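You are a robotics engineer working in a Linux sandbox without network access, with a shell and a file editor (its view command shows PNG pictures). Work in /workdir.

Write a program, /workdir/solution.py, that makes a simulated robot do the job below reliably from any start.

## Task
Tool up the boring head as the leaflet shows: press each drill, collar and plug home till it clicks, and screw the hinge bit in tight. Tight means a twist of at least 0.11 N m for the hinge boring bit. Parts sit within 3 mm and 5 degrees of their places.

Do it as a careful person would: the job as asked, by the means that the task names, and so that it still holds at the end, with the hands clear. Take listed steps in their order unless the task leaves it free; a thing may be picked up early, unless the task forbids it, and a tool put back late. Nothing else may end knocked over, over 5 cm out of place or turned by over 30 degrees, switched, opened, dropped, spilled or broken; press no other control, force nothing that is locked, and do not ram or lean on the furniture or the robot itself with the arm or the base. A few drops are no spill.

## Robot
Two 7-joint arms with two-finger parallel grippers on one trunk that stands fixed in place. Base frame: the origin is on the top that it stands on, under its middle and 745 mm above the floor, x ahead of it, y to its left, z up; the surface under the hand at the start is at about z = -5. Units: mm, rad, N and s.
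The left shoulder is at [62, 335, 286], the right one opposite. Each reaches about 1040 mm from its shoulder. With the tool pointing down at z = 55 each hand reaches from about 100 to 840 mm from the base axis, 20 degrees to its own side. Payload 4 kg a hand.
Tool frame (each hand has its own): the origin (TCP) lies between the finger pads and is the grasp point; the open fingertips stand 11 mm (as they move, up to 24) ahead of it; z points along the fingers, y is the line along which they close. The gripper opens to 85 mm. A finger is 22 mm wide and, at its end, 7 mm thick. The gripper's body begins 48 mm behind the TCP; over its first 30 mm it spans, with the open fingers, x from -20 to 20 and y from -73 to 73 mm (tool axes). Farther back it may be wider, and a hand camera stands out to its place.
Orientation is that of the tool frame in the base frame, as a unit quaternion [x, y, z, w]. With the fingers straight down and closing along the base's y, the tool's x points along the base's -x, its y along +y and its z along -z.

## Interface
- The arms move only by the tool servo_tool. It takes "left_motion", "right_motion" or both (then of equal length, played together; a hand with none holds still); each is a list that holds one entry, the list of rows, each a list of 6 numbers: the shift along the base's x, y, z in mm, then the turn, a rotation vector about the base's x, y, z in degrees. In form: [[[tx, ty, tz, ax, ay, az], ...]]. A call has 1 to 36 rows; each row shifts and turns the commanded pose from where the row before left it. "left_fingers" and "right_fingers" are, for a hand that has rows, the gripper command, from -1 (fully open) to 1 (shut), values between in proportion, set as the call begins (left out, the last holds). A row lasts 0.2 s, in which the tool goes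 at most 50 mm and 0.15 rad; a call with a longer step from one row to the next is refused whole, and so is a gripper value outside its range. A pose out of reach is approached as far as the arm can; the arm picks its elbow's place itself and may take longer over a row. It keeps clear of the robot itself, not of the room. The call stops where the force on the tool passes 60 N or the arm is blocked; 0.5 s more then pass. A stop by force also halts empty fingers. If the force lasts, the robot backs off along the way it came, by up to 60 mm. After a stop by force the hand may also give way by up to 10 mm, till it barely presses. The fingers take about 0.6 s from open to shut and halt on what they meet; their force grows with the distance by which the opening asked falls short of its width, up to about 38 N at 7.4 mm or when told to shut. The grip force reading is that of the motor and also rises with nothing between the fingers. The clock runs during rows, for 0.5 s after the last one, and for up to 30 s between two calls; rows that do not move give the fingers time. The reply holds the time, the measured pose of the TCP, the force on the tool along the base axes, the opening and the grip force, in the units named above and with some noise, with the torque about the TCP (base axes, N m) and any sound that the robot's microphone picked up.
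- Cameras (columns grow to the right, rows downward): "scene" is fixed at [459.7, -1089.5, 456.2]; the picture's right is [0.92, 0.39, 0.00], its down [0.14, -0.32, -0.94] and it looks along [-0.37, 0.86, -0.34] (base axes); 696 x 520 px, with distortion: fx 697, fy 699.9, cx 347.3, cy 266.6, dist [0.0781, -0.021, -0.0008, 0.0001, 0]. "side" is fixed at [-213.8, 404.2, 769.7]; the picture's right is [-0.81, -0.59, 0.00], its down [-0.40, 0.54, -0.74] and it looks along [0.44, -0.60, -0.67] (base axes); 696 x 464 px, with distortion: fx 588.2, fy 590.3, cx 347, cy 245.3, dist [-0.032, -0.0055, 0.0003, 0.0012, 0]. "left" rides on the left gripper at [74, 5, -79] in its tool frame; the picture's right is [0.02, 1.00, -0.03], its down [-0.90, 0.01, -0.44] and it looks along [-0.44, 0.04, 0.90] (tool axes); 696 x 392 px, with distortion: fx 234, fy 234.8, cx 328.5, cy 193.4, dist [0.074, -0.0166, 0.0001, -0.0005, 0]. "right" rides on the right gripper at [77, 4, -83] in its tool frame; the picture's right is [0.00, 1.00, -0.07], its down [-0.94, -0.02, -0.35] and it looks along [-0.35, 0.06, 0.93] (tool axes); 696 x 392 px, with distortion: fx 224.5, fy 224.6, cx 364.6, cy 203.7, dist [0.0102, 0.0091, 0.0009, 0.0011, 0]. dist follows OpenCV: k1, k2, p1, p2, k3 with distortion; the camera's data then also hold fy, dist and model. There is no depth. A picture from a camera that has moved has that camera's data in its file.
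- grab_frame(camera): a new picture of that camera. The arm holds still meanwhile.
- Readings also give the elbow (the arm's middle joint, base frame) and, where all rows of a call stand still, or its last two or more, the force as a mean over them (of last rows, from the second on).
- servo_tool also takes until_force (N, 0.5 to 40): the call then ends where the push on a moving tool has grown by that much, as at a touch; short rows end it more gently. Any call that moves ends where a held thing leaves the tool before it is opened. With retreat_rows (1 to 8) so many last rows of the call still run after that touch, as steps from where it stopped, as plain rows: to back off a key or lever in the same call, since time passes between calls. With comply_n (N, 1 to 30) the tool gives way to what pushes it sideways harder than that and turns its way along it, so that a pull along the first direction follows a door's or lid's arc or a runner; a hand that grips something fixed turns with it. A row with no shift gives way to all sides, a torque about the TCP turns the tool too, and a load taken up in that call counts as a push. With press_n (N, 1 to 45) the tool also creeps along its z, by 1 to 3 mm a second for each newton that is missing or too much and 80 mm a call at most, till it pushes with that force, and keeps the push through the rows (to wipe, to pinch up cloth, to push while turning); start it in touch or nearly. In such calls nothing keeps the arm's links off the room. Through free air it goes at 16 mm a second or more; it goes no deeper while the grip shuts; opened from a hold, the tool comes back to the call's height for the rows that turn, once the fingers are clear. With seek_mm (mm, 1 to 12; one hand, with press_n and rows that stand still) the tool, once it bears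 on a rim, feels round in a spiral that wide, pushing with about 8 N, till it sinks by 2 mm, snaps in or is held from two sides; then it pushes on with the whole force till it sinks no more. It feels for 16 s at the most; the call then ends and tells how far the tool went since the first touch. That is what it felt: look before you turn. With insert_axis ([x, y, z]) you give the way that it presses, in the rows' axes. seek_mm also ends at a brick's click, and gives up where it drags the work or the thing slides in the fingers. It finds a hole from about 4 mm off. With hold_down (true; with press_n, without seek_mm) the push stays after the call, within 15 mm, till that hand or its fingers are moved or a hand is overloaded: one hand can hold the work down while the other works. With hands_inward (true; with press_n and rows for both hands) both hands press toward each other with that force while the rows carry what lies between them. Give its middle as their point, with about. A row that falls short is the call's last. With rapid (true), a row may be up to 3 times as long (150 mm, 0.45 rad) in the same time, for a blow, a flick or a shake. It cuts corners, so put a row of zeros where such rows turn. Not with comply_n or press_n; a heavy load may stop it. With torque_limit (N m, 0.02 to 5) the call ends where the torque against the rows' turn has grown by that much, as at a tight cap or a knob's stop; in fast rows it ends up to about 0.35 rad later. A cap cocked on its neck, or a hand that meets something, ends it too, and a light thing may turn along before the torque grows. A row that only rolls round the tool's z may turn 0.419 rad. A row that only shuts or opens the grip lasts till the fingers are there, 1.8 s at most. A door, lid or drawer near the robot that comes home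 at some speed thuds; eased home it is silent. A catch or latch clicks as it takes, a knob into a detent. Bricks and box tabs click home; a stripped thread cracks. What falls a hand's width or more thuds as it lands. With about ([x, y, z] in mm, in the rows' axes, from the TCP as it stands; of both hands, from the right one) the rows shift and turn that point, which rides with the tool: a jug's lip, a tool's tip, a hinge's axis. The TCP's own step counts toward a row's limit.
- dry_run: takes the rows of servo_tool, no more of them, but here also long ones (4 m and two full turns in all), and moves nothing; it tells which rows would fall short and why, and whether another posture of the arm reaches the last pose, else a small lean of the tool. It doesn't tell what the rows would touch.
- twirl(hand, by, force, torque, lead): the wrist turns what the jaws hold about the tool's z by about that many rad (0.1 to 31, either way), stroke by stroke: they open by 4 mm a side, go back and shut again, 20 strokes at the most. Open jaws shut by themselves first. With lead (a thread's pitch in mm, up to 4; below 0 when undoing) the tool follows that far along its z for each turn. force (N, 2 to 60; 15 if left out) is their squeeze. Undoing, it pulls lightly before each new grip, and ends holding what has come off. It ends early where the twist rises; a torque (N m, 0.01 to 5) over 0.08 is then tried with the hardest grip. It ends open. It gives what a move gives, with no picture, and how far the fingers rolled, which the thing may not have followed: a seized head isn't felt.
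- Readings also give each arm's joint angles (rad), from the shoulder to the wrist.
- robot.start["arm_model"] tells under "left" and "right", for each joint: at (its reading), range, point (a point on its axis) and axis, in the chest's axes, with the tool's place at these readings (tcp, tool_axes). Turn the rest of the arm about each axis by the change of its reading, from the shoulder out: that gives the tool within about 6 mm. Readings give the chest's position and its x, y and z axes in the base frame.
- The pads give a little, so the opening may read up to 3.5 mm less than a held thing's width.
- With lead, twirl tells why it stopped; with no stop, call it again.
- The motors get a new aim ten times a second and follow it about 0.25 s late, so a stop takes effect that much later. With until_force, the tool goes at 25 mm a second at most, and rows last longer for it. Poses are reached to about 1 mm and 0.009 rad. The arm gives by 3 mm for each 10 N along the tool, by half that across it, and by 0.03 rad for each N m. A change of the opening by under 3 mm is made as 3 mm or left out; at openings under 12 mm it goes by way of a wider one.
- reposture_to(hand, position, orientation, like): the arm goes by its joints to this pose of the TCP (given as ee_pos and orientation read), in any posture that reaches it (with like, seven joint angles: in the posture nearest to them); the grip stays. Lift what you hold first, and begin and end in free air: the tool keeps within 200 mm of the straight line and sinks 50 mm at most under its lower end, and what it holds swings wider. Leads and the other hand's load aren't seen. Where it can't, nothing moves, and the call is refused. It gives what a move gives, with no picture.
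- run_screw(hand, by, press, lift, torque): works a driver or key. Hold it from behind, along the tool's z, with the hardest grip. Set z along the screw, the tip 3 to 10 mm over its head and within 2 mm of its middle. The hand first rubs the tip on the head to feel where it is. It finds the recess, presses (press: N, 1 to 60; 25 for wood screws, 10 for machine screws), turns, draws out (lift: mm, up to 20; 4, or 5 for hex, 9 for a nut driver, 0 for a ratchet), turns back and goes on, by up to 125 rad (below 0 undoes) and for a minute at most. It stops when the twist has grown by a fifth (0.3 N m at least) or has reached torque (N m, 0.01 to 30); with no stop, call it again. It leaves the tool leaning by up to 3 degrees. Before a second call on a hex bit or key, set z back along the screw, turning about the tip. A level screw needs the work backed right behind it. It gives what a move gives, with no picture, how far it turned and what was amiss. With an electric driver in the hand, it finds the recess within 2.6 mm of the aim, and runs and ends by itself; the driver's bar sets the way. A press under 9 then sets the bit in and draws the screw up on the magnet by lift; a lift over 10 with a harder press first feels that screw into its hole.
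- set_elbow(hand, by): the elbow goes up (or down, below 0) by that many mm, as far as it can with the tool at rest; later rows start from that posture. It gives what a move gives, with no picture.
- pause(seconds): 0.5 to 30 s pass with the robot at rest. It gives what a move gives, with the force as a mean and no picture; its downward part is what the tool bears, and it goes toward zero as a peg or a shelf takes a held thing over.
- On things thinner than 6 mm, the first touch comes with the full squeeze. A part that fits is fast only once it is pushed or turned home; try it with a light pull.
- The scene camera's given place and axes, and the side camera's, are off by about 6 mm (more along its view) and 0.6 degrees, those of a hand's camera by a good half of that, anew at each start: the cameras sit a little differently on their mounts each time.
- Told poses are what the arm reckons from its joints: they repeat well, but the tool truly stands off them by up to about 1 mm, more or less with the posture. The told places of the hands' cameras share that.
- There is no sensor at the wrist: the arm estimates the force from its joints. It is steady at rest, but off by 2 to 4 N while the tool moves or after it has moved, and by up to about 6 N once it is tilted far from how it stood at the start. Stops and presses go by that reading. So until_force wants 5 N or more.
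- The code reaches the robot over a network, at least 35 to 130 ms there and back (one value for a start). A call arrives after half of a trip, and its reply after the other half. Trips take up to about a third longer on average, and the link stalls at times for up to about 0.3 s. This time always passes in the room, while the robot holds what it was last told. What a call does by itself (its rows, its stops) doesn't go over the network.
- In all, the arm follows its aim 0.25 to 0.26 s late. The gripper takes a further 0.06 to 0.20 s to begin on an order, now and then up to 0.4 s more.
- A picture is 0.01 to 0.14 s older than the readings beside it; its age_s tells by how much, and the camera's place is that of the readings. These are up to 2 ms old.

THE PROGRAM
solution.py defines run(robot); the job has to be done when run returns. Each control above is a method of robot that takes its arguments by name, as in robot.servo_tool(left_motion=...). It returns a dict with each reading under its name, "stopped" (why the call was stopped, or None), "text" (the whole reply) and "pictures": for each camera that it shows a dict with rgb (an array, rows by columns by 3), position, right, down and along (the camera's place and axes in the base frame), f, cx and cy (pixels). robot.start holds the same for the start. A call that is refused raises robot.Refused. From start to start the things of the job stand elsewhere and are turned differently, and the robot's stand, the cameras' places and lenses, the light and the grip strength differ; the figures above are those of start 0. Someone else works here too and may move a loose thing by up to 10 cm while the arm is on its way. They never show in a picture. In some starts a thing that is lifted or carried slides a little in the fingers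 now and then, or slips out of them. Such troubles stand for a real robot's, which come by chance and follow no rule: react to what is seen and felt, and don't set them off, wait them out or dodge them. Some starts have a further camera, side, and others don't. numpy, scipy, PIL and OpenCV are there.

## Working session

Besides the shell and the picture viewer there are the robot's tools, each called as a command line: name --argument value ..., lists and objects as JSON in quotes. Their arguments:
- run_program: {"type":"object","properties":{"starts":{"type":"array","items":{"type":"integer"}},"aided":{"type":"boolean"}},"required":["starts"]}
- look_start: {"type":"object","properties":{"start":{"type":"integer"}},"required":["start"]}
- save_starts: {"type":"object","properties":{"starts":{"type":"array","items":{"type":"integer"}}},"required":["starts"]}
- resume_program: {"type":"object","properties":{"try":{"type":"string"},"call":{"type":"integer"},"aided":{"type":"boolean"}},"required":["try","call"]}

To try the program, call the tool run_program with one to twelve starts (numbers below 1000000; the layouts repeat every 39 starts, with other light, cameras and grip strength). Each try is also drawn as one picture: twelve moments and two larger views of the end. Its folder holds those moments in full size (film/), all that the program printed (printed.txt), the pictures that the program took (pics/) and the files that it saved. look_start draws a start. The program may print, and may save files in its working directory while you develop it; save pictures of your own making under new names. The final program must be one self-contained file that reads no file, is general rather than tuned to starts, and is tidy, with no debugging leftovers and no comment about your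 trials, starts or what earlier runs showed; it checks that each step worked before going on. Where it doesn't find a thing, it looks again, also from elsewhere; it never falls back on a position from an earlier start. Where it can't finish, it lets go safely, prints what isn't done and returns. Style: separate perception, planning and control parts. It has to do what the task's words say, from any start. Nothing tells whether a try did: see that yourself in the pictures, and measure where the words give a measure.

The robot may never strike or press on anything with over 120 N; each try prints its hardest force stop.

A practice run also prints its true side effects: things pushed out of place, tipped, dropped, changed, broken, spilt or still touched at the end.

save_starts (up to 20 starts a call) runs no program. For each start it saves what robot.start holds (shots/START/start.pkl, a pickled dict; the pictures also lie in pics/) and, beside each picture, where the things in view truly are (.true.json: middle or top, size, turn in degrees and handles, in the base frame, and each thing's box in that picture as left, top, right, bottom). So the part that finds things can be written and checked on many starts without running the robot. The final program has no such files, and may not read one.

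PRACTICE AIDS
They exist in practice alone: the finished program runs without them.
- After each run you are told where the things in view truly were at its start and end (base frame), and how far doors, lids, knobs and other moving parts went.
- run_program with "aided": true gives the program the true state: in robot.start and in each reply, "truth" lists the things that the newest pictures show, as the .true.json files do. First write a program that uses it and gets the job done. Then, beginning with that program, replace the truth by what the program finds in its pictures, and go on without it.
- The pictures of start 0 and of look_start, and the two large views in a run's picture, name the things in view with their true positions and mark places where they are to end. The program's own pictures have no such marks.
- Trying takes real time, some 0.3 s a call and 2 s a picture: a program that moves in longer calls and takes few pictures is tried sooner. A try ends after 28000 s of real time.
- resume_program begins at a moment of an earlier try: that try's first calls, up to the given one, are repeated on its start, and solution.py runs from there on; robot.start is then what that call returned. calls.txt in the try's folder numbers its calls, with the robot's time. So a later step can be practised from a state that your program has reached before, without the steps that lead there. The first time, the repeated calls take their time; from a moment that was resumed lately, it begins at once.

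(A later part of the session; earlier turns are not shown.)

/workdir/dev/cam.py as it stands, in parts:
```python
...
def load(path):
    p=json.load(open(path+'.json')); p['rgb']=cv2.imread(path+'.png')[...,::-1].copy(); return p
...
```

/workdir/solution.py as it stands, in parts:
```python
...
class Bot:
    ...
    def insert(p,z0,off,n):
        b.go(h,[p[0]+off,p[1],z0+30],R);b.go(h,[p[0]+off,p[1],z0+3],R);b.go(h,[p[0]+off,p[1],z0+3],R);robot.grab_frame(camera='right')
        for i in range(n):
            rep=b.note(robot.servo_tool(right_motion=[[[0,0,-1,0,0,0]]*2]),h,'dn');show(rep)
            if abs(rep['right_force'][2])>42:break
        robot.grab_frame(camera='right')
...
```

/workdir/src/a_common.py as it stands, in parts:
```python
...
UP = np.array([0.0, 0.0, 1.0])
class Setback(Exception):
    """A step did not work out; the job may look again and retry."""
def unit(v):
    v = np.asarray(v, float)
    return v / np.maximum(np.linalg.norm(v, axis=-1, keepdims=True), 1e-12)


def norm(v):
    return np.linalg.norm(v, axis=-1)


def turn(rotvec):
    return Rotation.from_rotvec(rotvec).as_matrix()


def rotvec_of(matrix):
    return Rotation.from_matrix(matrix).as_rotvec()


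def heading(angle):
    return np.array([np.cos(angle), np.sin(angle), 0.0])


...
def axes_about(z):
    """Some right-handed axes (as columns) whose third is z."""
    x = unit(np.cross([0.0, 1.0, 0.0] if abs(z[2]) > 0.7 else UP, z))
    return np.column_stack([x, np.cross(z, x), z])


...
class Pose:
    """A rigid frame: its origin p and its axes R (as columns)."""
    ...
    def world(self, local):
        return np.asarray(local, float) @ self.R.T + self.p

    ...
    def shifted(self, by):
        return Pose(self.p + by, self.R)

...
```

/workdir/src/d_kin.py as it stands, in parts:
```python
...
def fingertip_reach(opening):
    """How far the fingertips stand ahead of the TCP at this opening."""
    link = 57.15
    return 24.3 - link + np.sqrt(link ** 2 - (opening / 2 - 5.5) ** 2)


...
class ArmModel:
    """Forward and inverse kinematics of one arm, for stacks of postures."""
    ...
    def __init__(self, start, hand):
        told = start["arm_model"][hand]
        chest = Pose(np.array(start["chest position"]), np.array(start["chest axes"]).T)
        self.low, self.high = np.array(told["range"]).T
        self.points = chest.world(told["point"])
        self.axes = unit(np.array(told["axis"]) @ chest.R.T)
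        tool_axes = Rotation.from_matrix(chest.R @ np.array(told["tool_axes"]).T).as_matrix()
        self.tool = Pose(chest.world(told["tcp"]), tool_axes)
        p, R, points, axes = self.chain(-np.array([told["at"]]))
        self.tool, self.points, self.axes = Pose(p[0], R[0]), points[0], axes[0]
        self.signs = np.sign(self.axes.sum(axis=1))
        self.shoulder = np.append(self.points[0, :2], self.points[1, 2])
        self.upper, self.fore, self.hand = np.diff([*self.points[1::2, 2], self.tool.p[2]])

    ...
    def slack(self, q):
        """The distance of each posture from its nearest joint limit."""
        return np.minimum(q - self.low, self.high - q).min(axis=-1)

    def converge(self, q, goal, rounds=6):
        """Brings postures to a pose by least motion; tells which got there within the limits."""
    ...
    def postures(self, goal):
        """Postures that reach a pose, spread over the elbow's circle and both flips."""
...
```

View /workdir/view/a.png

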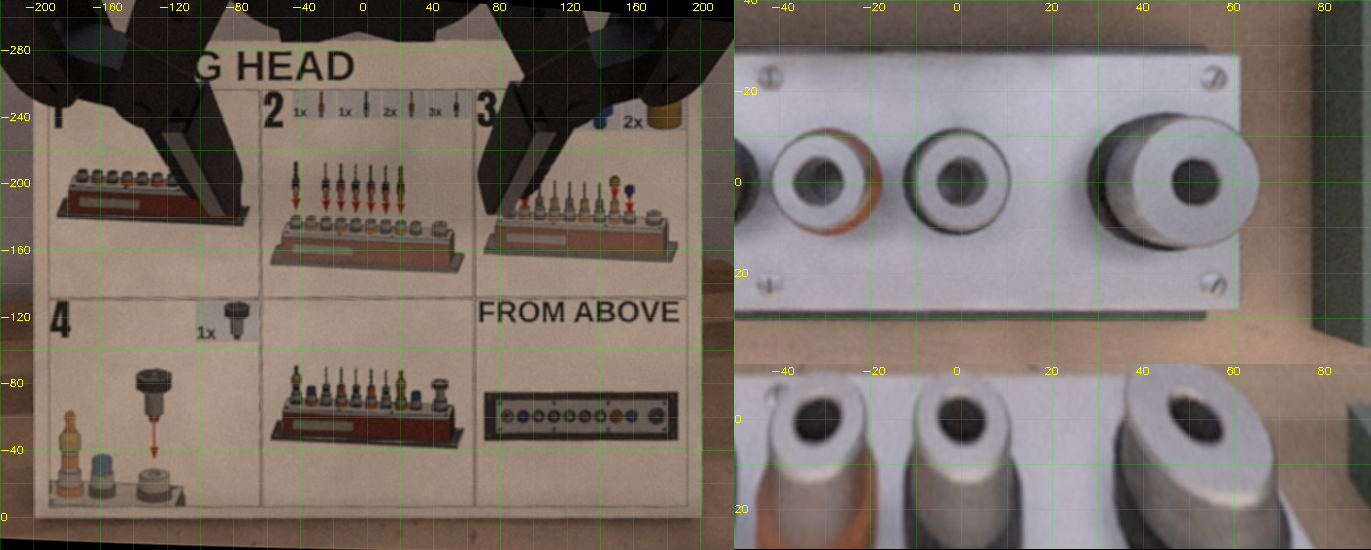

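```bash
cd /workdir; cat >> src/a_common.py <<'E'
@dataclass
class Solid:
    """A box, or a cylinder about its own z, given by its middle's pose and its half sizes."""
    pose: Pose
    half: np.ndarray
    round: bool = False

    @staticmethod
    def box(frame, low, high):
        low, high = np.asarray(low, float), np.asarray(high, float)
        return Solid(Pose(frame.world((low + high) / 2), frame.R), (high - low) / 2)

    @staticmethod
    def rod(a, b, radius):
        a, b = np.asarray(a, float), np.asarray(b, float)
        half = np.array([radius, radius, norm(b - a) / 2])
        return Solid(Pose((a + b) / 2, axes_about(unit(b - a))), half, True)

    def entry(self, origin, rays):
        """At what multiple of each ray from the origin it enters the solid (inf if it misses)."""
        o, d = self.pose.local(origin), rays @ self.pose.R + 1e-12
        ends = np.stack([(-self.half - o) / d, (self.half - o) / d])
        near, far = ends.min(axis=0).max(axis=-1), ends.max(axis=0).min(axis=-1)
        if self.round:
            a, b = (d[..., :2] ** 2).sum(-1), d[..., :2] @ o[:2]
            root = np.sqrt(np.maximum(b * b - a * (o[:2] @ o[:2] - self.half[0] ** 2), 0))
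            near, far = np.maximum(near, (-b - root) / a), np.minimum(far, (root - b) / a)
        return np.where((near < far) & (near > 0), near, np.inf)


BASE = Pose(np.zeros(3), np.eye(3))


E
cat > src/b_percept.py <<'E'
# ======================================================================================
# Perception
# ======================================================================================

class View:
    """A hand camera's picture. `mount` is the estimated error of that camera's seat on its hand
    (a shift in mm and a turn in mrad, in camera axes); all views of one camera share it."""

    def __init__(self, picture, hand, mount, tool, opening):
        self.hand, self.mount, self.tool, self.opening = hand, mount, tool, opening
        self.rgb = np.ascontiguousarray(picture["rgb"])
        axes = np.column_stack([picture["right"], picture["down"], picture["along"]])
        self.told = Pose(np.array(picture["position"], float), Rotation.from_matrix(axes).as_matrix())
        self.focal = np.array([picture["f"], picture.get("fy", picture["f"])], float)
        self.centre = np.array([picture["cx"], picture["cy"]], float)
        self.dist = np.array(picture.get("dist", np.zeros(5)), float)
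        self.size = np.array(self.rgb.shape[1::-1])
        self._pose = None, None

    def mounted(self, mount):
        return Pose(self.told.world(mount[:3]), self.told.R @ turn(mount[3:] / 1000))

    @property
    def pose(self):
        if self._pose[0] != self.mount.tobytes():
            self._pose = self.mount.tobytes(), self.mounted(self.mount)
        return self._pose[1]

    def _distort(self, xy):
        k1, k2, p1, p2, k3 = self.dist
        x, y = xy[..., 0], xy[..., 1]
        r2 = np.minimum(x * x + y * y, 4.0)
        gain = 1 + r2 * (k1 + r2 * (k2 + r2 * k3))
        return np.stack([x * gain + 2 * p1 * x * y + p2 * (r2 + 2 * x * x),
                         y * gain + 2 * p2 * x * y + p1 * (r2 + 2 * y * y)], axis=-1)

    def project(self, points, pose=None):
        c = (pose or self.pose).local(points)
        xy = np.clip(c[..., :2] / np.maximum(c[..., 2:], 1e-3), -5, 5)
        return self._distort(xy) * self.focal + self.centre

    def rays(self, pixels):
        """Unit directions of the lines of sight through pixels."""
        seen = (np.asarray(pixels, float) - self.centre) / self.focal
        xy = seen.copy()
        for _ in range(12):
            xy += 0.8 * (seen - self._distort(xy))
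        return unit(np.concatenate([xy, np.ones_like(xy[..., :1])], axis=-1)) @ self.pose.R.T

    def on_level(self, pixels, z):
        rays = self.rays(pixels)
        return self.pose.p + rays * (z - self.pose.p[2]) / np.minimum(rays[..., 2:], -1e-3)

    def sample(self, points, image=None):
        """The picture's values (or those of an image made from it) at points in space."""
        image = self.rgb.astype(np.float32) if image is None else image
        pixels = self.project(points).astype(np.float32)
        flat = pixels.reshape(-1, 2)
        padded = np.resize(flat, (len(flat) // 512 + 1, 512, 2))
        values = cv2.remap(image, padded, None, cv2.INTER_LINEAR, borderMode=cv2.BORDER_REPLICATE)
        values = values.reshape(-1, *image.shape[2:])[:len(flat)]
        return values.reshape(pixels.shape[:-1] + image.shape[2:])

    def own_fingers(self):
        tip, gap = fingertip_reach(self.opening), self.opening / 2
        solids = [Solid.box(self.tool, [-21, -75, -100], [21, 75, -47])]
        for side in (-1, 1):
            for x, inner, outer, back, front in ((11.5, -0.3, 8, 38, -0.5), (9, 7, 14, 38, 5),
                                                 (20, 0, 35, 75, 37), (20, -gap / 2, 35, 75, 52)):
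                y = sorted([side * (gap + inner), side * (gap + outer)])
                solids.append(Solid.box(self.tool, [-x, y[0], tip - back], [x, y[1], tip - front]))
        return solids

    def sees(self, points, solids=(), border=3):
        """Which points are in the picture, and hidden neither by the fingers nor by solids."""
        pixels = self.project(points)
        seen = ((pixels > border) & (pixels < self.size - 1 - border)).all(axis=-1)
        rays = (points - self.pose.p)[seen]
        free = np.ones(len(rays), bool)
        for solid in [*self.own_fingers(), *solids]:
            to_middle = solid.pose.p - self.pose.p
            near = norm(np.cross(rays, to_middle)) < norm(solid.half) * norm(rays)
            free[near] &= solid.entry(self.pose.p, rays[near]) >= 1
        seen[seen] = free
        return seen


def grid(xs, ys, z=0.0):
    x, y = np.meshgrid(xs, ys)
    return np.stack([x, y, np.full(x.shape, float(z))], axis=-1)


def peaks(score, least, apart):
    """Rows and columns of the local maxima of a map, best first."""
    found = np.argwhere((score >= ndimage.maximum_filter(score, apart)) & (score > least))
    return found[np.argsort(-score[tuple(found.T)])]


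def fine_peak(score):
    """Column and row of a map's maximum, between the cells, and its value."""
    row, column = np.add(np.unravel_index(score[1:-1, 1:-1].argmax(), np.subtract(score.shape, 2)), 1)

    def offset(a, b, c):
        return float(np.clip((c - a) / max(4 * b - 2 * a - 2 * c, 1e-9), -1, 1))
    place = [column + offset(*score[row, column - 1:column + 2]),
             row + offset(*score[row - 1:row + 2, column])]
    return np.array(place), float(score[row, column])


@dataclass
class Head:
    """The boring head. Its frame lies mid-row on the chucks' tops, with x toward the hinge
    spindle; `scale` is the size of the whole kit against the drawing."""
    frame: Pose
    scale: float

    SOCKETS = np.array([[32.0 * i - 154, 0, 0] for i in range(9)] + [[154.0, 0, 0]])
    HEIGHT = 92.0

    @staticmethod
    def from_vector(x):
        return Head(Pose(np.array(x[:3]), turn(UP * x[3])), float(x[4]))

    def vector(self):
        return np.array([*self.frame.p, self.yaw, self.scale])

    @property
    def yaw(self):
        return float(np.arctan2(self.frame.R[1, 0], self.frame.R[0, 0]))

    @property
    def sockets(self):
        return self.frame.world(self.SOCKETS * self.scale)

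    @property
    def bench_z(self):
        return self.frame.p[2] - self.HEIGHT * self.scale

    def solids(self):
        s = self.scale
        solids = [Solid.box(self.frame, np.multiply([-199, -49, -92], s), np.multiply([199, 49, -86], s)),
                  Solid.box(self.frame, np.multiply([-177, -35, -86], s), np.multiply([177, 35, -24], s))]
        for socket, radius in zip(self.sockets, [11] * 9 + [15]):
            solids.append(Solid.rod(socket - 24 * s * UP, socket, radius * s))
        return solids


def find_head(view, bench_z):
    """A rough head from one view: the row of ten dark holes in light rims. None if not seen."""
    step = 1.5
    level = bench_z + 0.96 * Head.HEIGHT
    reach = np.arange(-450, 450, step)
    points = grid(view.pose.p[0] + reach, view.pose.p[1] + reach, level)
    shade = np.log(view.sample(points).min(axis=-1) + 15)
    pits = cv2.GaussianBlur(shade, (0, 0), 5.0 / step) - cv2.GaussianBlur(shade, (0, 0), 2.6 / step)
    pits *= view.sees(points)
    cells = peaks(pits, 0.03, 9)[:120]
    a, b = (cells[i.ravel()] for i in np.indices((len(cells), len(cells))))
    keep = np.abs(norm(b - a) * step / 128 - 0.96) < 0.13
    a, b = a[keep], b[keep]
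    best, row = 0.04, None
    for first in range(5 if len(a) else 0):
        share = (Head.SOCKETS[:, 0] - Head.SOCKETS[first, 0]) / 128
        share = np.concatenate([share, share[:9] + 0.07, share[:9] - 0.07])
        at = a[:, None] + share[:, None] * (b - a)[:, None]
        value = ndimage.map_coordinates(pits, at.transpose(2, 0, 1), order=1)
        score = np.sort(value[:, :10], axis=1)[:, :6].mean(axis=1) - np.maximum(value[:, 10:], 0).mean(axis=1)
        if score.max() > best:
            best, row = score.max(), at[score.argmax(), :10]
    if row is None:
        return None
    first, last = points[0, 0] + np.column_stack([row[[0, -1], ::-1] * step, [0, 0]])
    along = last - first
    return Head.from_vector([*(first + last) / 2, np.arctan2(along[1], along[0]), norm(along) / 308])


def find_hole(view, guess, radius, search, least=0.7):
    """The middle of a dark round hole that lies level near `guess`, or None."""
    step = 0.25
    n, m = int(1.75 * radius / step), int(search / step)
    span = np.arange(-n - m, n + m + 1) * step
    shade = view.sample(guess + grid(span, span)).mean(axis=-1)
    distance = norm(grid(span[m:-m], span[m:-m]))
    pixel = norm(guess - view.pose.p) / view.focal[0]
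    pattern = np.tanh((distance - radius) / pixel).astype(np.float32)
    mask = ((distance < 1.75 * radius) & (distance > radius - 4 * pixel)).astype(np.float32)
    score = cv2.matchTemplate(shade, pattern, cv2.TM_CCOEFF_NORMED, mask=mask)
    place, quality = fine_peak(np.nan_to_num(score, posinf=0, neginf=0))
    if quality < least or np.abs(place - m).max() > m - 1:
        return None
    return guess + np.append((place - m) * step, 0)


def sight_sockets(view, head, search):
    """The numbers and pixels of the empty sockets that a view shows clearly."""
    sockets = head.sockets
    rims = sockets[:, None] + 11 * np.array([heading(a) for a in np.arange(6) * np.pi / 3])
    clear = view.sees(rims).all(axis=1) & (unit(view.pose.p - sockets)[:, 2] > 0.55)
    found = {i: find_hole(view, sockets[i], 5.4 * head.scale, search) for i in np.flatnonzero(clear)}
    numbers = [i for i, place in found.items() if place is not None]
    return np.array(numbers, int), view.project(np.reshape([found[i] for i in numbers], (-1, 3)))


def calibrate(views, head, mounts):
    """Fits the head and both cameras' seats to the sockets seen from many sides. Writes the
    seats into `mounts`; gives the head and the remaining error in pixels."""
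    hands = list(mounts)
    error = np.inf
    for search in (14, 5, 3):
        sightings = [(view, *sight_sockets(view, head, search)) for view in views]
        sightings = [s for s in sightings if len(s[1]) >= 3]
        if not sightings:
            break

        def misses(x):
            sockets = Head.from_vector(x).sockets
            seats = dict(zip(hands, x[5:17].reshape(2, 6)))
            return np.concatenate([
                (view.project(sockets[numbers] + sway, view.mounted(seats[view.hand])) - pixels).ravel()
                for (view, numbers, pixels), sway in zip(sightings, x[17:].reshape(-1, 3))])

        def residuals(x):
            return np.concatenate([misses(x) / 0.25, x[5:17] / np.tile([4, 4, 4, 8, 8, 8], 2), x[17:] / 0.3])

        start = np.concatenate([head.vector(), *mounts.values(), np.zeros(3 * len(sightings))])
        x = least_squares(residuals, start, loss="soft_l1", f_scale=2.0, x_scale="jac").x
        head, error = Head.from_vector(x), float(np.median(np.abs(misses(x))))
        for hand, seat in zip(hands, x[5:17].reshape(2, 6)):
            mounts[hand][:] = seat
    return head, error


@dataclass
class Leaflet:
    """The leaflet on its easel. Its frame lies mid-way along the lower edge, with x to the reader's
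    right and y up the sheet; the sheet measures 400 by 285 times `scale`."""
    frame: Pose
    scale: float

    SLOPE = np.radians(60)
    DRAWINGS = ((-183, -73, 178, 206, 1.0), (-54, 54, 149, 175, 0.5), (73, 182, 154, 180, 0.5),
                (-54, 54, 44, 73, 1.0), (70, 186, 46, 75, 0.9), (-140, -119, 68, 88, 0.8),
                (-190, -10, 260, 280, 0.5), (68, 186, 115, 129, 0.45))

    @staticmethod
    def at(x, bench_z):
        axes = turn(UP * x[2]) @ turn([Leaflet.SLOPE, 0, 0])
        return Leaflet(Pose(np.array([x[0], x[1], bench_z + 6]), axes), float(x[3]))

    def solids(self):
        w, h = 200 * self.scale + 4, 285 * self.scale + 4
        foot = Pose(self.frame.p, self.frame.R @ turn([-self.SLOPE, 0, 0]))
        return [Solid.box(self.frame, [-w, -8, -12], [w, h, 4]),
                Solid.box(foot, [-w, 0.3 * h, -8], [w, 0.66 * h, 0.5 * h])]


def find_leaflet(views, head):
    """Fits the sheet, with its dark drawings, to the views. None if it is not there."""
    pattern = np.full((405, 520), 0.45, np.float32)
    pattern[60:345, 60:460] = 1
    for left, right, low, high, dark in Leaflet.DRAWINGS:
        pattern[60 + low:60 + high, 260 + left:260 + right] = 1 - dark
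    shades, masks = [], []
    for view in views:
        pixels = grid(np.arange(0, view.size[0], 4), np.arange(0, view.size[1], 4))[..., :2]
        mask = view.sees(view.pose.p + 200 * view.rays(pixels)).astype(np.float32)
        masks.append(cv2.erode(cv2.resize(mask, tuple(view.size)), np.ones((13, 13))))
        shades.append(np.log(view.rgb.min(axis=-1).astype(np.float32) + 25))

    def scorer(blur, step):
        spots = grid(np.arange(-230, 231, step), np.arange(-30, 280, step)).reshape(-1, 3)
        expected = cv2.GaussianBlur(pattern, (0, 0), blur)[60 + spots[:, 1].astype(int), 260 + spots[:, 0].astype(int)]
        images = [np.dstack([cv2.GaussianBlur(s * m, (0, 0), blur * 0.6)
                             / (cv2.GaussianBlur(m, (0, 0), blur * 0.6) + 1e-4), m]) for s, m in zip(shades, masks)]

        def score(xs):
            points = np.array([Leaflet.at(x, head.bench_z).frame.world(spots * x[3]) for x in xs])
            total = weights = 0
            for view, image in zip(views, images):
                value, weight = np.moveaxis(view.sample(points, image), -1, 0)
                share = weight.mean(axis=1)
                weight = weight / (weight.sum(axis=1, keepdims=True) + 1e-6)
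                a, b = (v - (weight * v).sum(axis=1, keepdims=True) for v in (value, expected))
                spread = np.sqrt((weight * a * a).sum(axis=1) * (weight * b * b).sum(axis=1) + 1e-5)
                total, weights = total + share * (weight * a * b).sum(axis=1) / spread, weights + share
            return total / (weights + 0.1)
        return score

    xs = np.array([[*head.frame.world([u, v, 0])[:2], head.yaw + yaw, 1.07] for u in range(-240, 241, 20)
                   for v in range(60, 300, 14) for yaw in np.radians(range(-28, 29, 7))])
    rng = np.random.default_rng(0)
    for blur, step, keep in ((12, 14, 40), (7, 9, 12), (4, 7, 6), (2, 6, 4)):
        score = scorer(blur, step)
        for _ in range(5):
            values = np.concatenate([score(part) for part in np.array_split(xs, len(xs) // 200 + 1)])
            best = xs[np.argsort(-values)[:keep]]
            tries = np.repeat(best, 120 // keep, axis=0)
            xs = np.vstack([best, tries + rng.normal(size=tries.shape) * blur * [0.6, 0.6, 0.004, 0.003]])
    return Leaflet.at(xs[0], head.bench_z) if values.max() > 0.5 else None


E
cat > src/e_plan.py <<'E'
def robot_solids():
    """The robot's mast and the columns of both arms."""
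    solids = [Solid.rod([0, 0, -20], [0, 0, 50], 55), Solid.rod([0, 0, 50], [0, 0, 90], 44),
              Solid.box(BASE, [-110, -28, 84], [78, 28, 114]), Solid.rod([-72, 0, 84], [-72, 0, 128], 42),
              Solid.rod([0, 0, 105], [-240, 0, 1030], 19), Solid.rod([-230, 0, 900], [-230, 0, 1150], 130)]
    for y in (330, -330):
        solids += [Solid.box(BASE, [5, y - 55, -20], [115, y + 55, 5]), Solid.rod([60, y, 0], [60, y, 330], 50)]
    return solids


def hand_spheres(opening):
    """The hand as groups of spheres (x, y, z, radius) in the tool frame, with more room allowed
    for the farther they lie from the fingertips."""
    tip, gap = fingertip_reach(opening), opening / 2
    groups = []
    for side in (-1, 1):
        finger = [[x, gap + 3.5, tip - 3.5 - 5 * k, 3.5] for x in (-7.5, -2.5, 2.5, 7.5) for k in range(7)]
        finger += [[x, gap + y, tip, 0] for x in (-11, 0, 11) for y in (0, 7)]
        finger += [[x, gap + 9, tip - 10 - 6 * k, 4.2] for x in (-4, 4) for k in range(5)]
        links = [[x, gap + y, tip - 47, 11] for x in (-8, 8) for y in (10, 25)]
        for share in (0.25, 0.5, 0.75, 1.0):
            for (y0, z0), (y1, z1) in (((gap + 8, tip - 47), (13, -78)), ((gap + 25, tip - 47), (60, -66 - gap / 2))):
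                links += [[x, y0 + share * (y1 - y0), z0 + share * (z1 - z0), 9] for x in (-12, 0, 12)]
        groups += [np.array(finger) * [1, side, 1, 1], np.array(links) * [1, side, 1, 1]]
    palm = [[x, y, -57, 10] for x in (-11, 0, 11) for y in (-20, -10, 0, 10, 20)]
    palm += [[0, y, -80, 24] for y in (-24, 0, 24)]
    body = [[*(26 * heading(a))[:2], -107, 17] for a in np.arange(10) * np.pi / 5]
    body += [[0, 0, z, 45] for z in range(-130, -270, -26)]
    body += [[-46, y, z, 17] for y in (-10, 10) for z in (-95, -112)]
    body += [[58, y, -149, 24] for y in (-32, -11, 11, 32)]
    camera = [[83, y, -95, 23] for y in (-7, 7)] + [[52, 0, -112, 14]]
    return groups + [np.array(g, float) for g in (palm, body, camera)]


class Obstacles:
    """Solids, stacked for quick distance queries."""
    FAR = 30.0

    def __init__(self, solids):
        self.p = np.array([s.pose.p for s in solids])
        self.R = np.array([s.pose.R for s in solids])
        self.half = np.array([s.half for s in solids])
        self.round = np.array([s.round for s in solids])

    def _distance(self, points, which):
        """Signed distances of points (n by k by 3) from the n solids numbered in `which`."""
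        local = np.abs((points - self.p[which, None]) @ self.R[which])
        is_round = self.round[which]
        local[is_round, :, 0] = np.hypot(local[is_round, :, 0], local[is_round, :, 1])
        local[is_round, :, 1] = 0
        out = local - self.half[which, None]
        return norm(np.maximum(out, 0)) + np.minimum(out.max(axis=-1), 0)

    def distances(self, points):
        """Signed distances (solids by points)."""
        return self._distance(points[None], np.arange(len(self.p)))

    def clearance(self, p, R, groups):
        """The room around sphere groups that ride on each of the tool poses p, R."""
        room = np.full(len(p), self.FAR)
        for group in groups:
            middle = group[:, :3].mean(axis=0)
            bound = (norm(group[:, :3] - middle) + group[:, 3]).max()
            solid, pose = np.nonzero(self.distances(p + R @ middle) < bound + room)
            centres = p[pose, None] + group[:, :3] @ R[pose].transpose(0, 2, 1)
            np.minimum.at(room, pose, (self._distance(centres, solid) - group[:, 3]).min(axis=1))
        return room


def arm_solids(model, q):
    """An arm at rest, as an obstacle for the other one."""
    p, R, points, _ = model.chain(q[None])
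    chain = [model.shoulder, points[0, 3], points[0, 5], p[0]]
    return [Solid.rod(a - 50 * unit(b - a), b + 40 * unit(b - a), radius)
            for a, b, radius in zip(chain, chain[1:], (70, 65, 95))]


class Space:
    """Where one arm can go among the solids, with a given opening and load."""
    TRAVEL_ROOM = 14.0

    def __init__(self, model, solids, opening, load=None):
        self.model = model
        self.groups = hand_spheres(opening) + ([] if load is None else [load])
        self.obstacles = Obstacles(solids)
        self.beyond_shoulder = Obstacles([s for s in solids if norm((s.pose.p - model.shoulder)[:2]) > 5])

    def hand_room(self, poses):
        return self.obstacles.clearance(np.array([t.p for t in poses]), np.array([t.R for t in poses]), self.groups)

    def arm_room(self, q):
        p, R, points, _ = self.model.chain(q)
        shoulder, elbow, wrist = self.model.shoulder, points[:, 3], points[:, 5]
        room = np.full(len(q), Obstacles.FAR)
        for obstacles, a, b, radii in ((self.beyond_shoulder, shoulder, elbow, [66, 60, 56, 56, 56, 60, 66, 72]),
                                       (self.obstacles, elbow, wrist, [66, 58, 50, 48, 50, 58, 62])):
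            shares = np.arange(1, len(radii) + 1)[:, None, None] / len(radii)
            distance = obstacles.distances((a + shares * (b - a)).reshape(-1, 3)).min(axis=0)
            room = np.minimum(room, (distance.reshape(len(radii), -1).T - radii).min(axis=1))
        upper = elbow - shoulder
        for *centre, radius in ([0, 0, -10, 55], [0, 0, -90, 70], [75, 0, -115, 45], [0, 0, -180, 45]):
            offset = p + R @ centre - shoulder
            share = np.clip((offset * upper).sum(axis=1) / norm(upper) ** 2, 0, 1)
            room = np.minimum(room, norm(offset - share[:, None] * upper) - radius - np.where(share < 0.2, 75, 55))
        return room

    def room(self, q):
        p, R, _, _ = self.model.chain(q)
        return np.minimum(self.arm_room(q), self.obstacles.clearance(p, R, self.groups))

    def effort(self, q, near):
        """How little a posture is liked: far from `near`, close to a limit, or with a low elbow."""
        _, _, points, _ = self.model.chain(q)
        return (norm((q - near) * [1, 1, 1, 1, 0.6, 0.6, 0.4]) + 4 * np.maximum(0.3 - self.model.slack(q), 0)
                + 3 * np.maximum(0.6 - q[:, 3], 0) + 2 * np.maximum(0.35 - np.abs(q[:, 5]), 0)
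                + np.maximum(550 - points[:, 3, 2], 0) / 200)

    def posture_for(self, poses, near):
        """The best posture at the first pose from which the arm can follow all the others,
        and its effort; (None, inf) if there is none."""
        first = q = self.model.postures(poses[0])
        effort = np.zeros(len(q))
        for pose in poses:
            if not len(q):
                break
            moved, good = self.model.converge(q, pose)
            good &= (self.arm_room(moved) > 4) & (np.abs(moved - q).max(axis=1) < 0.7)
            effort = np.maximum(effort, self.effort(moved, near))
            first, q, effort = first[good], moved[good], effort[good]
        return (first[effort.argmin()], effort.min()) if len(q) else (None, np.inf)

    def path(self, start, goal):
        """Postures that lead from start to goal along clear straight lines in joint space."""
        ends = np.array([start, goal])
        end_room = np.minimum(self.room(ends), self.TRAVEL_ROOM) - 1.5

        def clear(a, b):
            q = np.linspace(a, b, int(norm(b - a) / 0.025) + 2)
            needed = np.minimum((end_room + 40 * norm(q[:, None] - ends)).min(axis=1), self.TRAVEL_ROOM)
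            return all((self.room(q[k::5]) > needed[k::5]).all() for k in range(min(5, len(q))))

        if clear(start, goal):
            return [goal]
        for height in (200, 260, 330, 400):
            route = [start]
            for q in ends:
                pose = self.model.pose(q)
                raised, good = self.model.converge(q[None], pose.shifted(UP * max(height - pose.p[2], 0)), 10)
                route += list(raised[good])
            route.append(goal)
            if all(clear(a, b) for a, b in zip(route, route[1:])):
                return self._shortened(route, clear)
        return self._shortened(self._explore(start, goal, clear), clear)

    def _explore(self, start, goal, clear):
        """Grows random trees from both ends until they meet."""
        rng = np.random.default_rng(0)
        trees = [[start]], [[goal]]
        for attempt in range(500):
            aim = start + rng.random() * (goal - start) + rng.normal(size=7) * (0.25 + attempt / 400)
            aim = np.clip(aim, self.model.low + 0.1, self.model.high - 0.1)
            if self.room(aim[None])[0] < self.TRAVEL_ROOM:
                continue
            joined = []
            for tree in trees:
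                for route in sorted(tree, key=lambda r: norm(r[-1] - aim))[:2]:
                    if clear(route[-1], aim):
                        tree.append(route + [aim])
                        joined.append(route)
                        break
            if len(joined) == 2:
                return joined[0] + [aim] + joined[1][::-1]
        raise Setback("no clear way for the arm")

    @staticmethod
    def _shortened(route, clear):
        short, i = [], 0
        while i < len(route) - 1:
            i = next(j for j in range(len(route) - 1, i, -1) if j == i + 1 or clear(route[i], route[j]))
            short.append(route[i])
        return short


def pointing_down(yaw, pitch=0.0, roll=0.0):
    """Tool axes with the fingers down and the camera behind them as seen along `yaw`;
    a pitch swings the fingers forward, a roll sideways."""
    return turn(UP * yaw) @ np.diag([-1.0, 1.0, -1.0]) @ turn([roll, 0, 0]) @ turn([0, -pitch, 0])


def sighting_pose(camera, target, axes, distance):
    """The tool pose that has a target in the free part of the picture, at this distance."""
    return Pose(target - axes @ (camera + distance * unit([-0.27, 0, 1])), axes)


E
cat > src/g_control.py <<'E'
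# ======================================================================================
# Control
# ======================================================================================

class Rig:
    """The robot and its latest readings."""

    def __init__(self, robot):
        self.robot = robot
        self.reading = robot.start
        self.sounds = []
        self.arms = {hand: Arm(self, hand) for hand in ("left", "right")}

    def call(self, control, **arguments):
        try:
            reply = getattr(self.robot, control)(**arguments)
        except self.robot.Refused as refusal:
            raise Setback(f"{control} was refused: {refusal}") from None
        if "time_s" in reply:
            self.reading = reply
        if reply.get("heard"):
            self.sounds.append(str(reply["heard"]))
        return reply

    def other(self, arm):
        return next(a for a in self.arms.values() if a is not arm)


class Arm:
    """One arm with its gripper and camera. `aim` is the pose that it was last told to take."""

    def __init__(self, rig, hand):
        self.rig, self.hand = rig, hand
        self.model = ArmModel(rig.reading, hand)
        self.aim = self.pose
        self.mount = np.zeros(6)
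        self.camera = np.array([80.0, 0.0, -83.0])

    def read(self, name):
        return np.array(self.rig.reading[f"{self.hand}_{name}"], float)

    @property
    def pose(self):
        return Pose(self.read("ee_pos"), Rotation.from_quat(self.read("orientation")).as_matrix())

    @property
    def joints(self):
        return self.read("joint angles")

    @property
    def opening(self):
        return float(self.read("opening"))

    def look(self):
        picture = self.rig.call("grab_frame", camera=self.hand)["pictures"][self.hand]
        return View(picture, self.hand, self.mount, self.pose, self.opening)

    def _rows(self, rows, **options):
        return self.rig.call("servo_tool", **{f"{self.hand}_motion": [np.asarray(rows, float).tolist()]}, **options)

    def rest(self, rows=1, **options):
        return self._rows(np.zeros((rows, 6)), **options)

    def set_opening(self, opening):
        self.rest(**{f"{self.hand}_fingers": float(np.clip(1 - opening / 42.5, -1, 1))})

    def glide(self, goal, speed=120.0, **options):
        """Moves the aim along a straight line; tells why the arm stopped early, or None."""
        shift, spin = goal.p - self.aim.p, rotvec_of(goal.R @ self.aim.R.T)
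        count = int(np.clip(max(norm(shift) / (0.2 * speed), norm(spin) / 0.12), 0, 34)) + 1
        row = np.concatenate([shift, np.degrees(spin)]) / count
        reply = self._rows([row] * count + [np.zeros(6)], **options)
        self.aim = self.pose if reply["stopped"] else goal
        return reply["stopped"]

    def travel(self, path, goal=None):
        """Follows postures; the last one is brought exactly to `goal`, if that is given."""
        for q in path:
            hops = np.linspace(self.joints, q, int(np.abs(q - self.joints)[:6].max() / 0.8) + 2)[1:]
            for k, hop in enumerate(hops):
                exact = goal is not None and q is path[-1] and k == len(hops) - 1
                pose = goal if exact else self.model.pose(hop)
                reply = self.rig.call("reposture_to", hand=self.hand, position=pose.p.tolist(),
                                      orientation=Rotation.from_matrix(pose.R).as_quat().tolist(), like=hop.tolist())
                self.aim = self.pose if reply["stopped"] else pose
                if reply["stopped"]:
                    raise Setback(f"the {self.hand} arm stopped on its way: {reply['stopped']}")


E
cat > dev/t.py <<'E'
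import pickle,re,time,sys,glob
sys.path.insert(0,'dev');from cam import load
exec(''.join(open(f).read() for f in sorted(glob.glob('src/*.py'))))
np.set_printoptions(suppress=True,precision=2,linewidth=200)
st=pickle.load(open('shots/2/start.pkl','rb'))
M={'left':np.zeros(6),'right':np.zeros(6)}
T0=Pose(np.array(st['right_ee_pos']),Rotation.from_quat(st['right_orientation']).as_matrix())
v0=View(st['pictures']['right'],'right',M['right'],T0,85)
vs=[]
for n in ['006', '010', '015', '020', '024', '029', '034', '039', '044']:
    v=View(load(f'runs/005_start2/pics/{n}_right'),'right',M['right'],None,85.)
    v.tool=Pose(v.told.world(v0.told.local(T0.p)),v.told.R@v0.told.R.T@T0.R);vs.append(v)
    t=time.time();h=find_head(v,-5);print(n,h and h.vector(),time.time()-t)
t=time.time();h,e=calibrate(vs,find_head(vs[0],-5),M);print(h.vector(),h.scale,e,M,h.bench_z,time.time()-t)
t=time.time();L=find_leaflet([vs[0],vs[8]],h);print(L,time.time()-t)
A=ArmModel(st,'right');sp=Space(A,robot_solids()+h.solids()+L.solids()+[Solid.box(BASE,[-1000,-1500,-100],[1500,1000,h.bench_z])],85)
t=time.time();q,e=sp.posture_for([Pose(np.array([200,0,100.]),pointing_down(0))],np.array(st['right_joint angles']));print(q,e,time.time()-t)
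q0,e=sp.posture_for([Pose(np.array([500,-500,60.]),pointing_down(0))],q)
t=time.time();print(sp.path(q0,q),time.time()-t)
E
python3 dev/t.py
```

```text
006 [ 332.83 -202.28   83.32   -1.02    0.96] 0.18031644821166992
010 [ 350.6  -230.91   83.32   -1.01    0.93] 0.08379054069519043
015 [ 333.95 -204.97   83.32   -1.01    0.95] 0.12461018562316895
020 None 0.07513952255249023
024 None 0.12634611129760742
029 None 0.07620573043823242
034 [ 327.73 -202.78   83.32   -1.02    0.96] 0.14508724212646484
039 [ 331.91 -197.18   83.32   -1.01    0.97] 0.15482831001281738
044 [ 332.91 -200.83   83.32   -1.01    0.97] 0.1216576099395752
[ 329.07 -199.87   81.32   -1.02    0.99] 0.9901013178017317 0.06574963765712027 {'left': array([-0., -0.,  0., -0., -0., -0.]), 'right': array([ 2.31, -1.76, -5.07, -0.69,  2.79,  9.98])} -9.773832050044504 1.101287841796875
Leaflet(frame=Pose(p=array([ 564.09, -187.56,   -3.77]), R=array([[ 0.42,  0.45, -0.78],
       [-0.91,  0.21, -0.37],
       [ 0.  ,  0.87,  0.5 ]])), scale=1.1191428767387035) 1.304100513458252
[ 0.39  0.81 -1.21  2.07  0.95  0.98  1.02] 1.4550768422430918 0.0038368701934814453
[array([ 0.26,  0.67, -1.41,  1.92,  0.72,  1.2 ,  1.21]), array([ 0.39,  0.81, -1.21,  2.07,  0.95,  0.98,  1.02])] 0.030918598175048828
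```

```bash
cd /workdir; df -h . | tail -1; python3 - <<'E'
s=open('src/b_percept.py').read()
s=s.replace("""    pits *= view.sees(points)
""","""    pits[~view.sees(points)] = -1
""").replace("""at.transpose(2, 0, 1), order=1)
        score = np.sort(value[:, :10], axis=1)[:, :6]""","""at.transpose(2, 0, 1), order=1, cval=-1)
        score = np.sort(value[:, :10], axis=1)[:, :5]""")
open('src/b_percept.py','w').write(s)
E
cat > src/h_job.py <<'E'
# ======================================================================================
# The job
# ======================================================================================

class Bench:
    """What is known of the workplace, and the arms' ways of moving and looking about in it."""
    PARKED = {"left": Pose(np.array([330.0, 640.0, 345.0]), pointing_down(1.2)),
              "right": Pose(np.array([170.0, -760.0, 345.0]), pointing_down(-1.7))}

    def __init__(self, rig):
        self.rig = rig
        self.head = self.leaflet = None
        self.trays = []
        self.parts = []
        self.views = []

    def furniture(self):
        """The fixed solids; what has not been found yet is taken to fill all the room it might."""
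        solids = robot_solids()
        if self.head is None:
            return solids + [Solid.box(BASE, [-900, -1500, -100], [1500, 1200, 295])]
        frame, z = self.head.frame, self.head.bench_z
        solids += self.head.solids() + [Solid.box(BASE, [-900, -1500, z - 100], [1500, 1200, z])]
        solids += self.leaflet.solids() if self.leaflet else [Solid.box(frame, [-450, 60, -100], [450, 600, 215])]
        return solids + ([t.solid for t in self.trays] or [Solid.box(frame, [-450, -90, -100], [450, 90, 15])])

    def space(self, arm, opening=None, load=None):
        other = self.rig.other(arm)
        solids = self.furniture() + arm_solids(other.model, other.joints)
        return Space(arm.model, solids, arm.opening if opening is None else opening, load)

    def go(self, arm, pose, q=None):
        space = self.space(arm)
        if q is None:
            q, _ = space.posture_for([pose], arm.joints)
        if q is None:
            raise Setback(f"the {arm.hand} arm cannot reach {pose.p.round()}")
        arm.travel(space.path(arm.joints, q), pose)

    def park(self, arm):
        pose = self.PARKED[arm.hand]
        if norm(arm.pose.p - pose.p) > 20:
            space = self.space(arm)
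            out = pose.p - arm.model.shoulder
            plain = arm.model.signs * [np.arctan2(out[1], out[0]), 0.3, 0, 1.4, 0, 1.4, 0]
            plain[6] = arm.joints[6]
            self.go(arm, pose, space.posture_for([pose], plain)[0])

    def look_from(self, arm, pose, q=None):
        self.park(self.rig.other(arm))
        self.go(arm, pose, q)
        arm.rest()
        self.views.append(arm.look())
        return self.views[-1]

    def rise(self):
        for arm in self.rig.arms.values():
            for height, inward in ((335, 10), (370, 50)):
                p = arm.aim.p + inward * unit((arm.model.shoulder - arm.aim.p) * [1, 1, 0])
                arm.glide(Pose(np.append(p[:2], max(p[2], height)), arm.aim.R))

    def locate_head(self):
        arm = self.rig.arms["left"]
        for x, y, yaw in ((290, -170, 0.2), (230, -130, 0.55), (330, -190, 0.0), (230, -200, 0.0), (330, -130, 0.5)):
            view = self.look_from(arm, Pose(np.array([x, y, 335.0]), pointing_down(yaw)))
            self.head = find_head(view, -5.0)
            if self.head:
                return
        raise Setback("the boring head was not found")

    def locate_leaflet(self):
        arm = self.rig.arms["left"]
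        views = []
        for along in (-110, 40):
            pose = Pose(self.head.frame.world([along, 110, 260]), pointing_down(self.head.yaw + np.pi / 2, 0.55))
            views.append(self.look_from(arm, pose))
        self.leaflet = find_leaflet(views, self.head)

    def varied_looks(self, arm, count):
        """Looks at the head from as different sides as the arm can manage."""
        self.park(self.rig.other(arm))
        space = self.space(arm)
        rng = np.random.default_rng(1)
        poses = [sighting_pose(arm.camera, self.head.frame.world([rng.uniform(-110, 110), 0, 0]),
                               pointing_down(rng.uniform(-np.pi, np.pi), rng.uniform(-0.6, 0.3), rng.uniform(-0.45, 0.45)),
                               rng.uniform(165, 230)) for _ in range(250)]
        poses = [p for p, room in zip(poses, space.hand_room(poses)) if room > 25]
        options = [(p, q) for p in poses for q, _ in [space.posture_for([p], arm.joints)]
                   if q is not None and space.effort(q[None], q)[0] < 0.2 and space.arm_room(q[None])[0] > 20]
        traits = np.array([[*p.R[:, 0], *2 * p.R[:, 2], *p.p / 150] for p, _ in options])
        chosen = [int(np.argmin([norm(q - arm.joints) for _, q in options]))]
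        while len(chosen) < count:
            chosen.append(int(norm(traits[:, None] - traits[chosen]).min(axis=1).argmax()))
        chosen = set(chosen)
        while chosen:
            nearest = min(chosen, key=lambda i: norm(options[i][1] - arm.joints))
            chosen.remove(nearest)
            try:
                self.look_from(arm, *options[nearest])
            except Setback as setback:
                print(setback)

    def look_over(self, target, distance):
        options = []
        for arm in self.rig.arms.values():
            space = Space(arm.model, self.furniture(), arm.opening)
            poses = [(sighting_pose(arm.camera, target, pointing_down(yaw, pitch), distance), abs(pitch + 0.1))
                     for yaw in np.arange(12) * np.pi / 6 for pitch in (-0.5, -0.2, 0.1, 0.4)]
            for (pose, cost), room in zip(poses, space.hand_room([p for p, _ in poses])):
                q, effort = space.posture_for([pose], arm.joints) if room > 20 else (None, np.inf)
                options.append((effort + 3 * cost, arm, pose, q))
        cost, arm, pose, q = min(options, key=lambda o: o[0])
        if q is None:
            raise Setback("no way to look there")
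        return self.look_from(arm, pose, q)


def run(robot):
    rig = Rig(robot)
    bench = Bench(rig)
    bench.rise()
    bench.locate_head()
    bench.locate_leaflet()
    spots = {"left": [(-325, 0, 200), (-400, 0, 330), (-150, -90, 300), (-150, 90, 300)],
             "right": [(150, 90, 300), (150, -90, 300), (325, 0, 200), (400, 0, 330)]}
    for hand, arm in rig.arms.items():
        bench.varied_looks(arm, 7)
        for u, v, d in spots[hand]:
            try:
                bench.look_over(bench.head.frame.world([u, v, -80]), d)
            except Setback as setback:
                print(setback)
    head, error = calibrate(bench.views, bench.head, {h: a.mount for h, a in rig.arms.items()})
    print(bench.head.vector().round(2), head.vector().round(3), round(error, 3), bench.leaflet and bench.leaflet.frame.p.round())
E
cat > dev/tail.py <<'E'


# ---- development harness ----
import json as _json, time as _time, sys as _sys, pickle as _pickle, builtins as _bi
_log = open('log.txt', 'w', buffering=1)
_meta = open('views.jsonl', 'w', buffering=1)
np.set_printoptions(suppress=True, precision=2, linewidth=200)
def dbg(*a): _bi.print('#', *a, file=_log)
def print(*a):
    _bi.print('!!', *a, file=_log); _bi.print(*a)
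_state = {'n': 0, 'truth': {}, 't0': _time.time()}
_call = Rig.call
def _logged(self, control, **k):
    h = k.get('hand') or k.get('camera') or ('left' if 'left_motion' in k else 'right')
    if h not in ('left', 'right'): h = 'left'
    a = {x: (np.round(np.sum(v[0], axis=0), 1).tolist() + [len(v[0])] if x.endswith('motion') else np.round(v, 2).tolist() if not isinstance(v, (str, bool)) else v) for x, v in k.items() if x not in ('hand', 'orientation', 'camera')}
    try:
        r = _call(self, control, **k)
    except Setback as e:
        _bi.print('REFUSED', control, h, a, e, file=_log); raise
    _state['n'] += 1
    if 'truth' in r: _state['truth'] = r['truth']
    g = self.reading
    if control == 'grab_frame':
        _meta.write(_json.dumps({'n': _state['n'], 'hand': k['camera'], 'p': g[h + '_ee_pos'], 'q': g[h + '_orientation'], 'open': g[h + '_opening'], 'truth': r.get('truth'), 'joints': {x: g[x + '_joint angles'] for x in ('left', 'right')}}) + '\n')
        _state['v'] = _state.get('v', -1) + 1
        _bi.print(_state['n'], 'LOOK', h, 'view', _state['v'], file=_log); return r
    extra = {x: v for x, v in r.items() if not x.startswith(('left_', 'right_', 'chest', 'truth', 'text', 'pictures', 'time', 'left joints', 'right joints')) and v is not None}
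    if 'like' in a: extra['dq'] = round(float(np.abs(np.array(a.pop('like')) - g[h + '_joint angles']).max()), 2); a.pop('position'); extra['q'] = np.round(g[h + '_joint angles'], 2).tolist()
    _bi.print(_state['n'], f"{g['time_s']:.0f}s/{_time.time() - _state['t0']:.0f}", control[:5], h[0], ' '.join(f"{x.replace(h + '_', '')[:7]}={v}" for x, v in a.items()).replace('.0,', ',').replace(', ', ','), '->', g[h + '_ee_pos'], 'F', g[h + '_force'], 'o', g[h + '_opening'], extra or '', file=_log)
    return r
Rig.call = _logged
E
cat > dev/build.sh <<'E'
cd /workdir; cat src/*.py > solution.py
if [ "$1" != final ]; then cat dev/tail.py $@ >> solution.py; fi
python3 -m py_compile solution.py
E
sh dev/build.sh
```

```text
/dev/vda        252G  1.7G   80G   3% /
```

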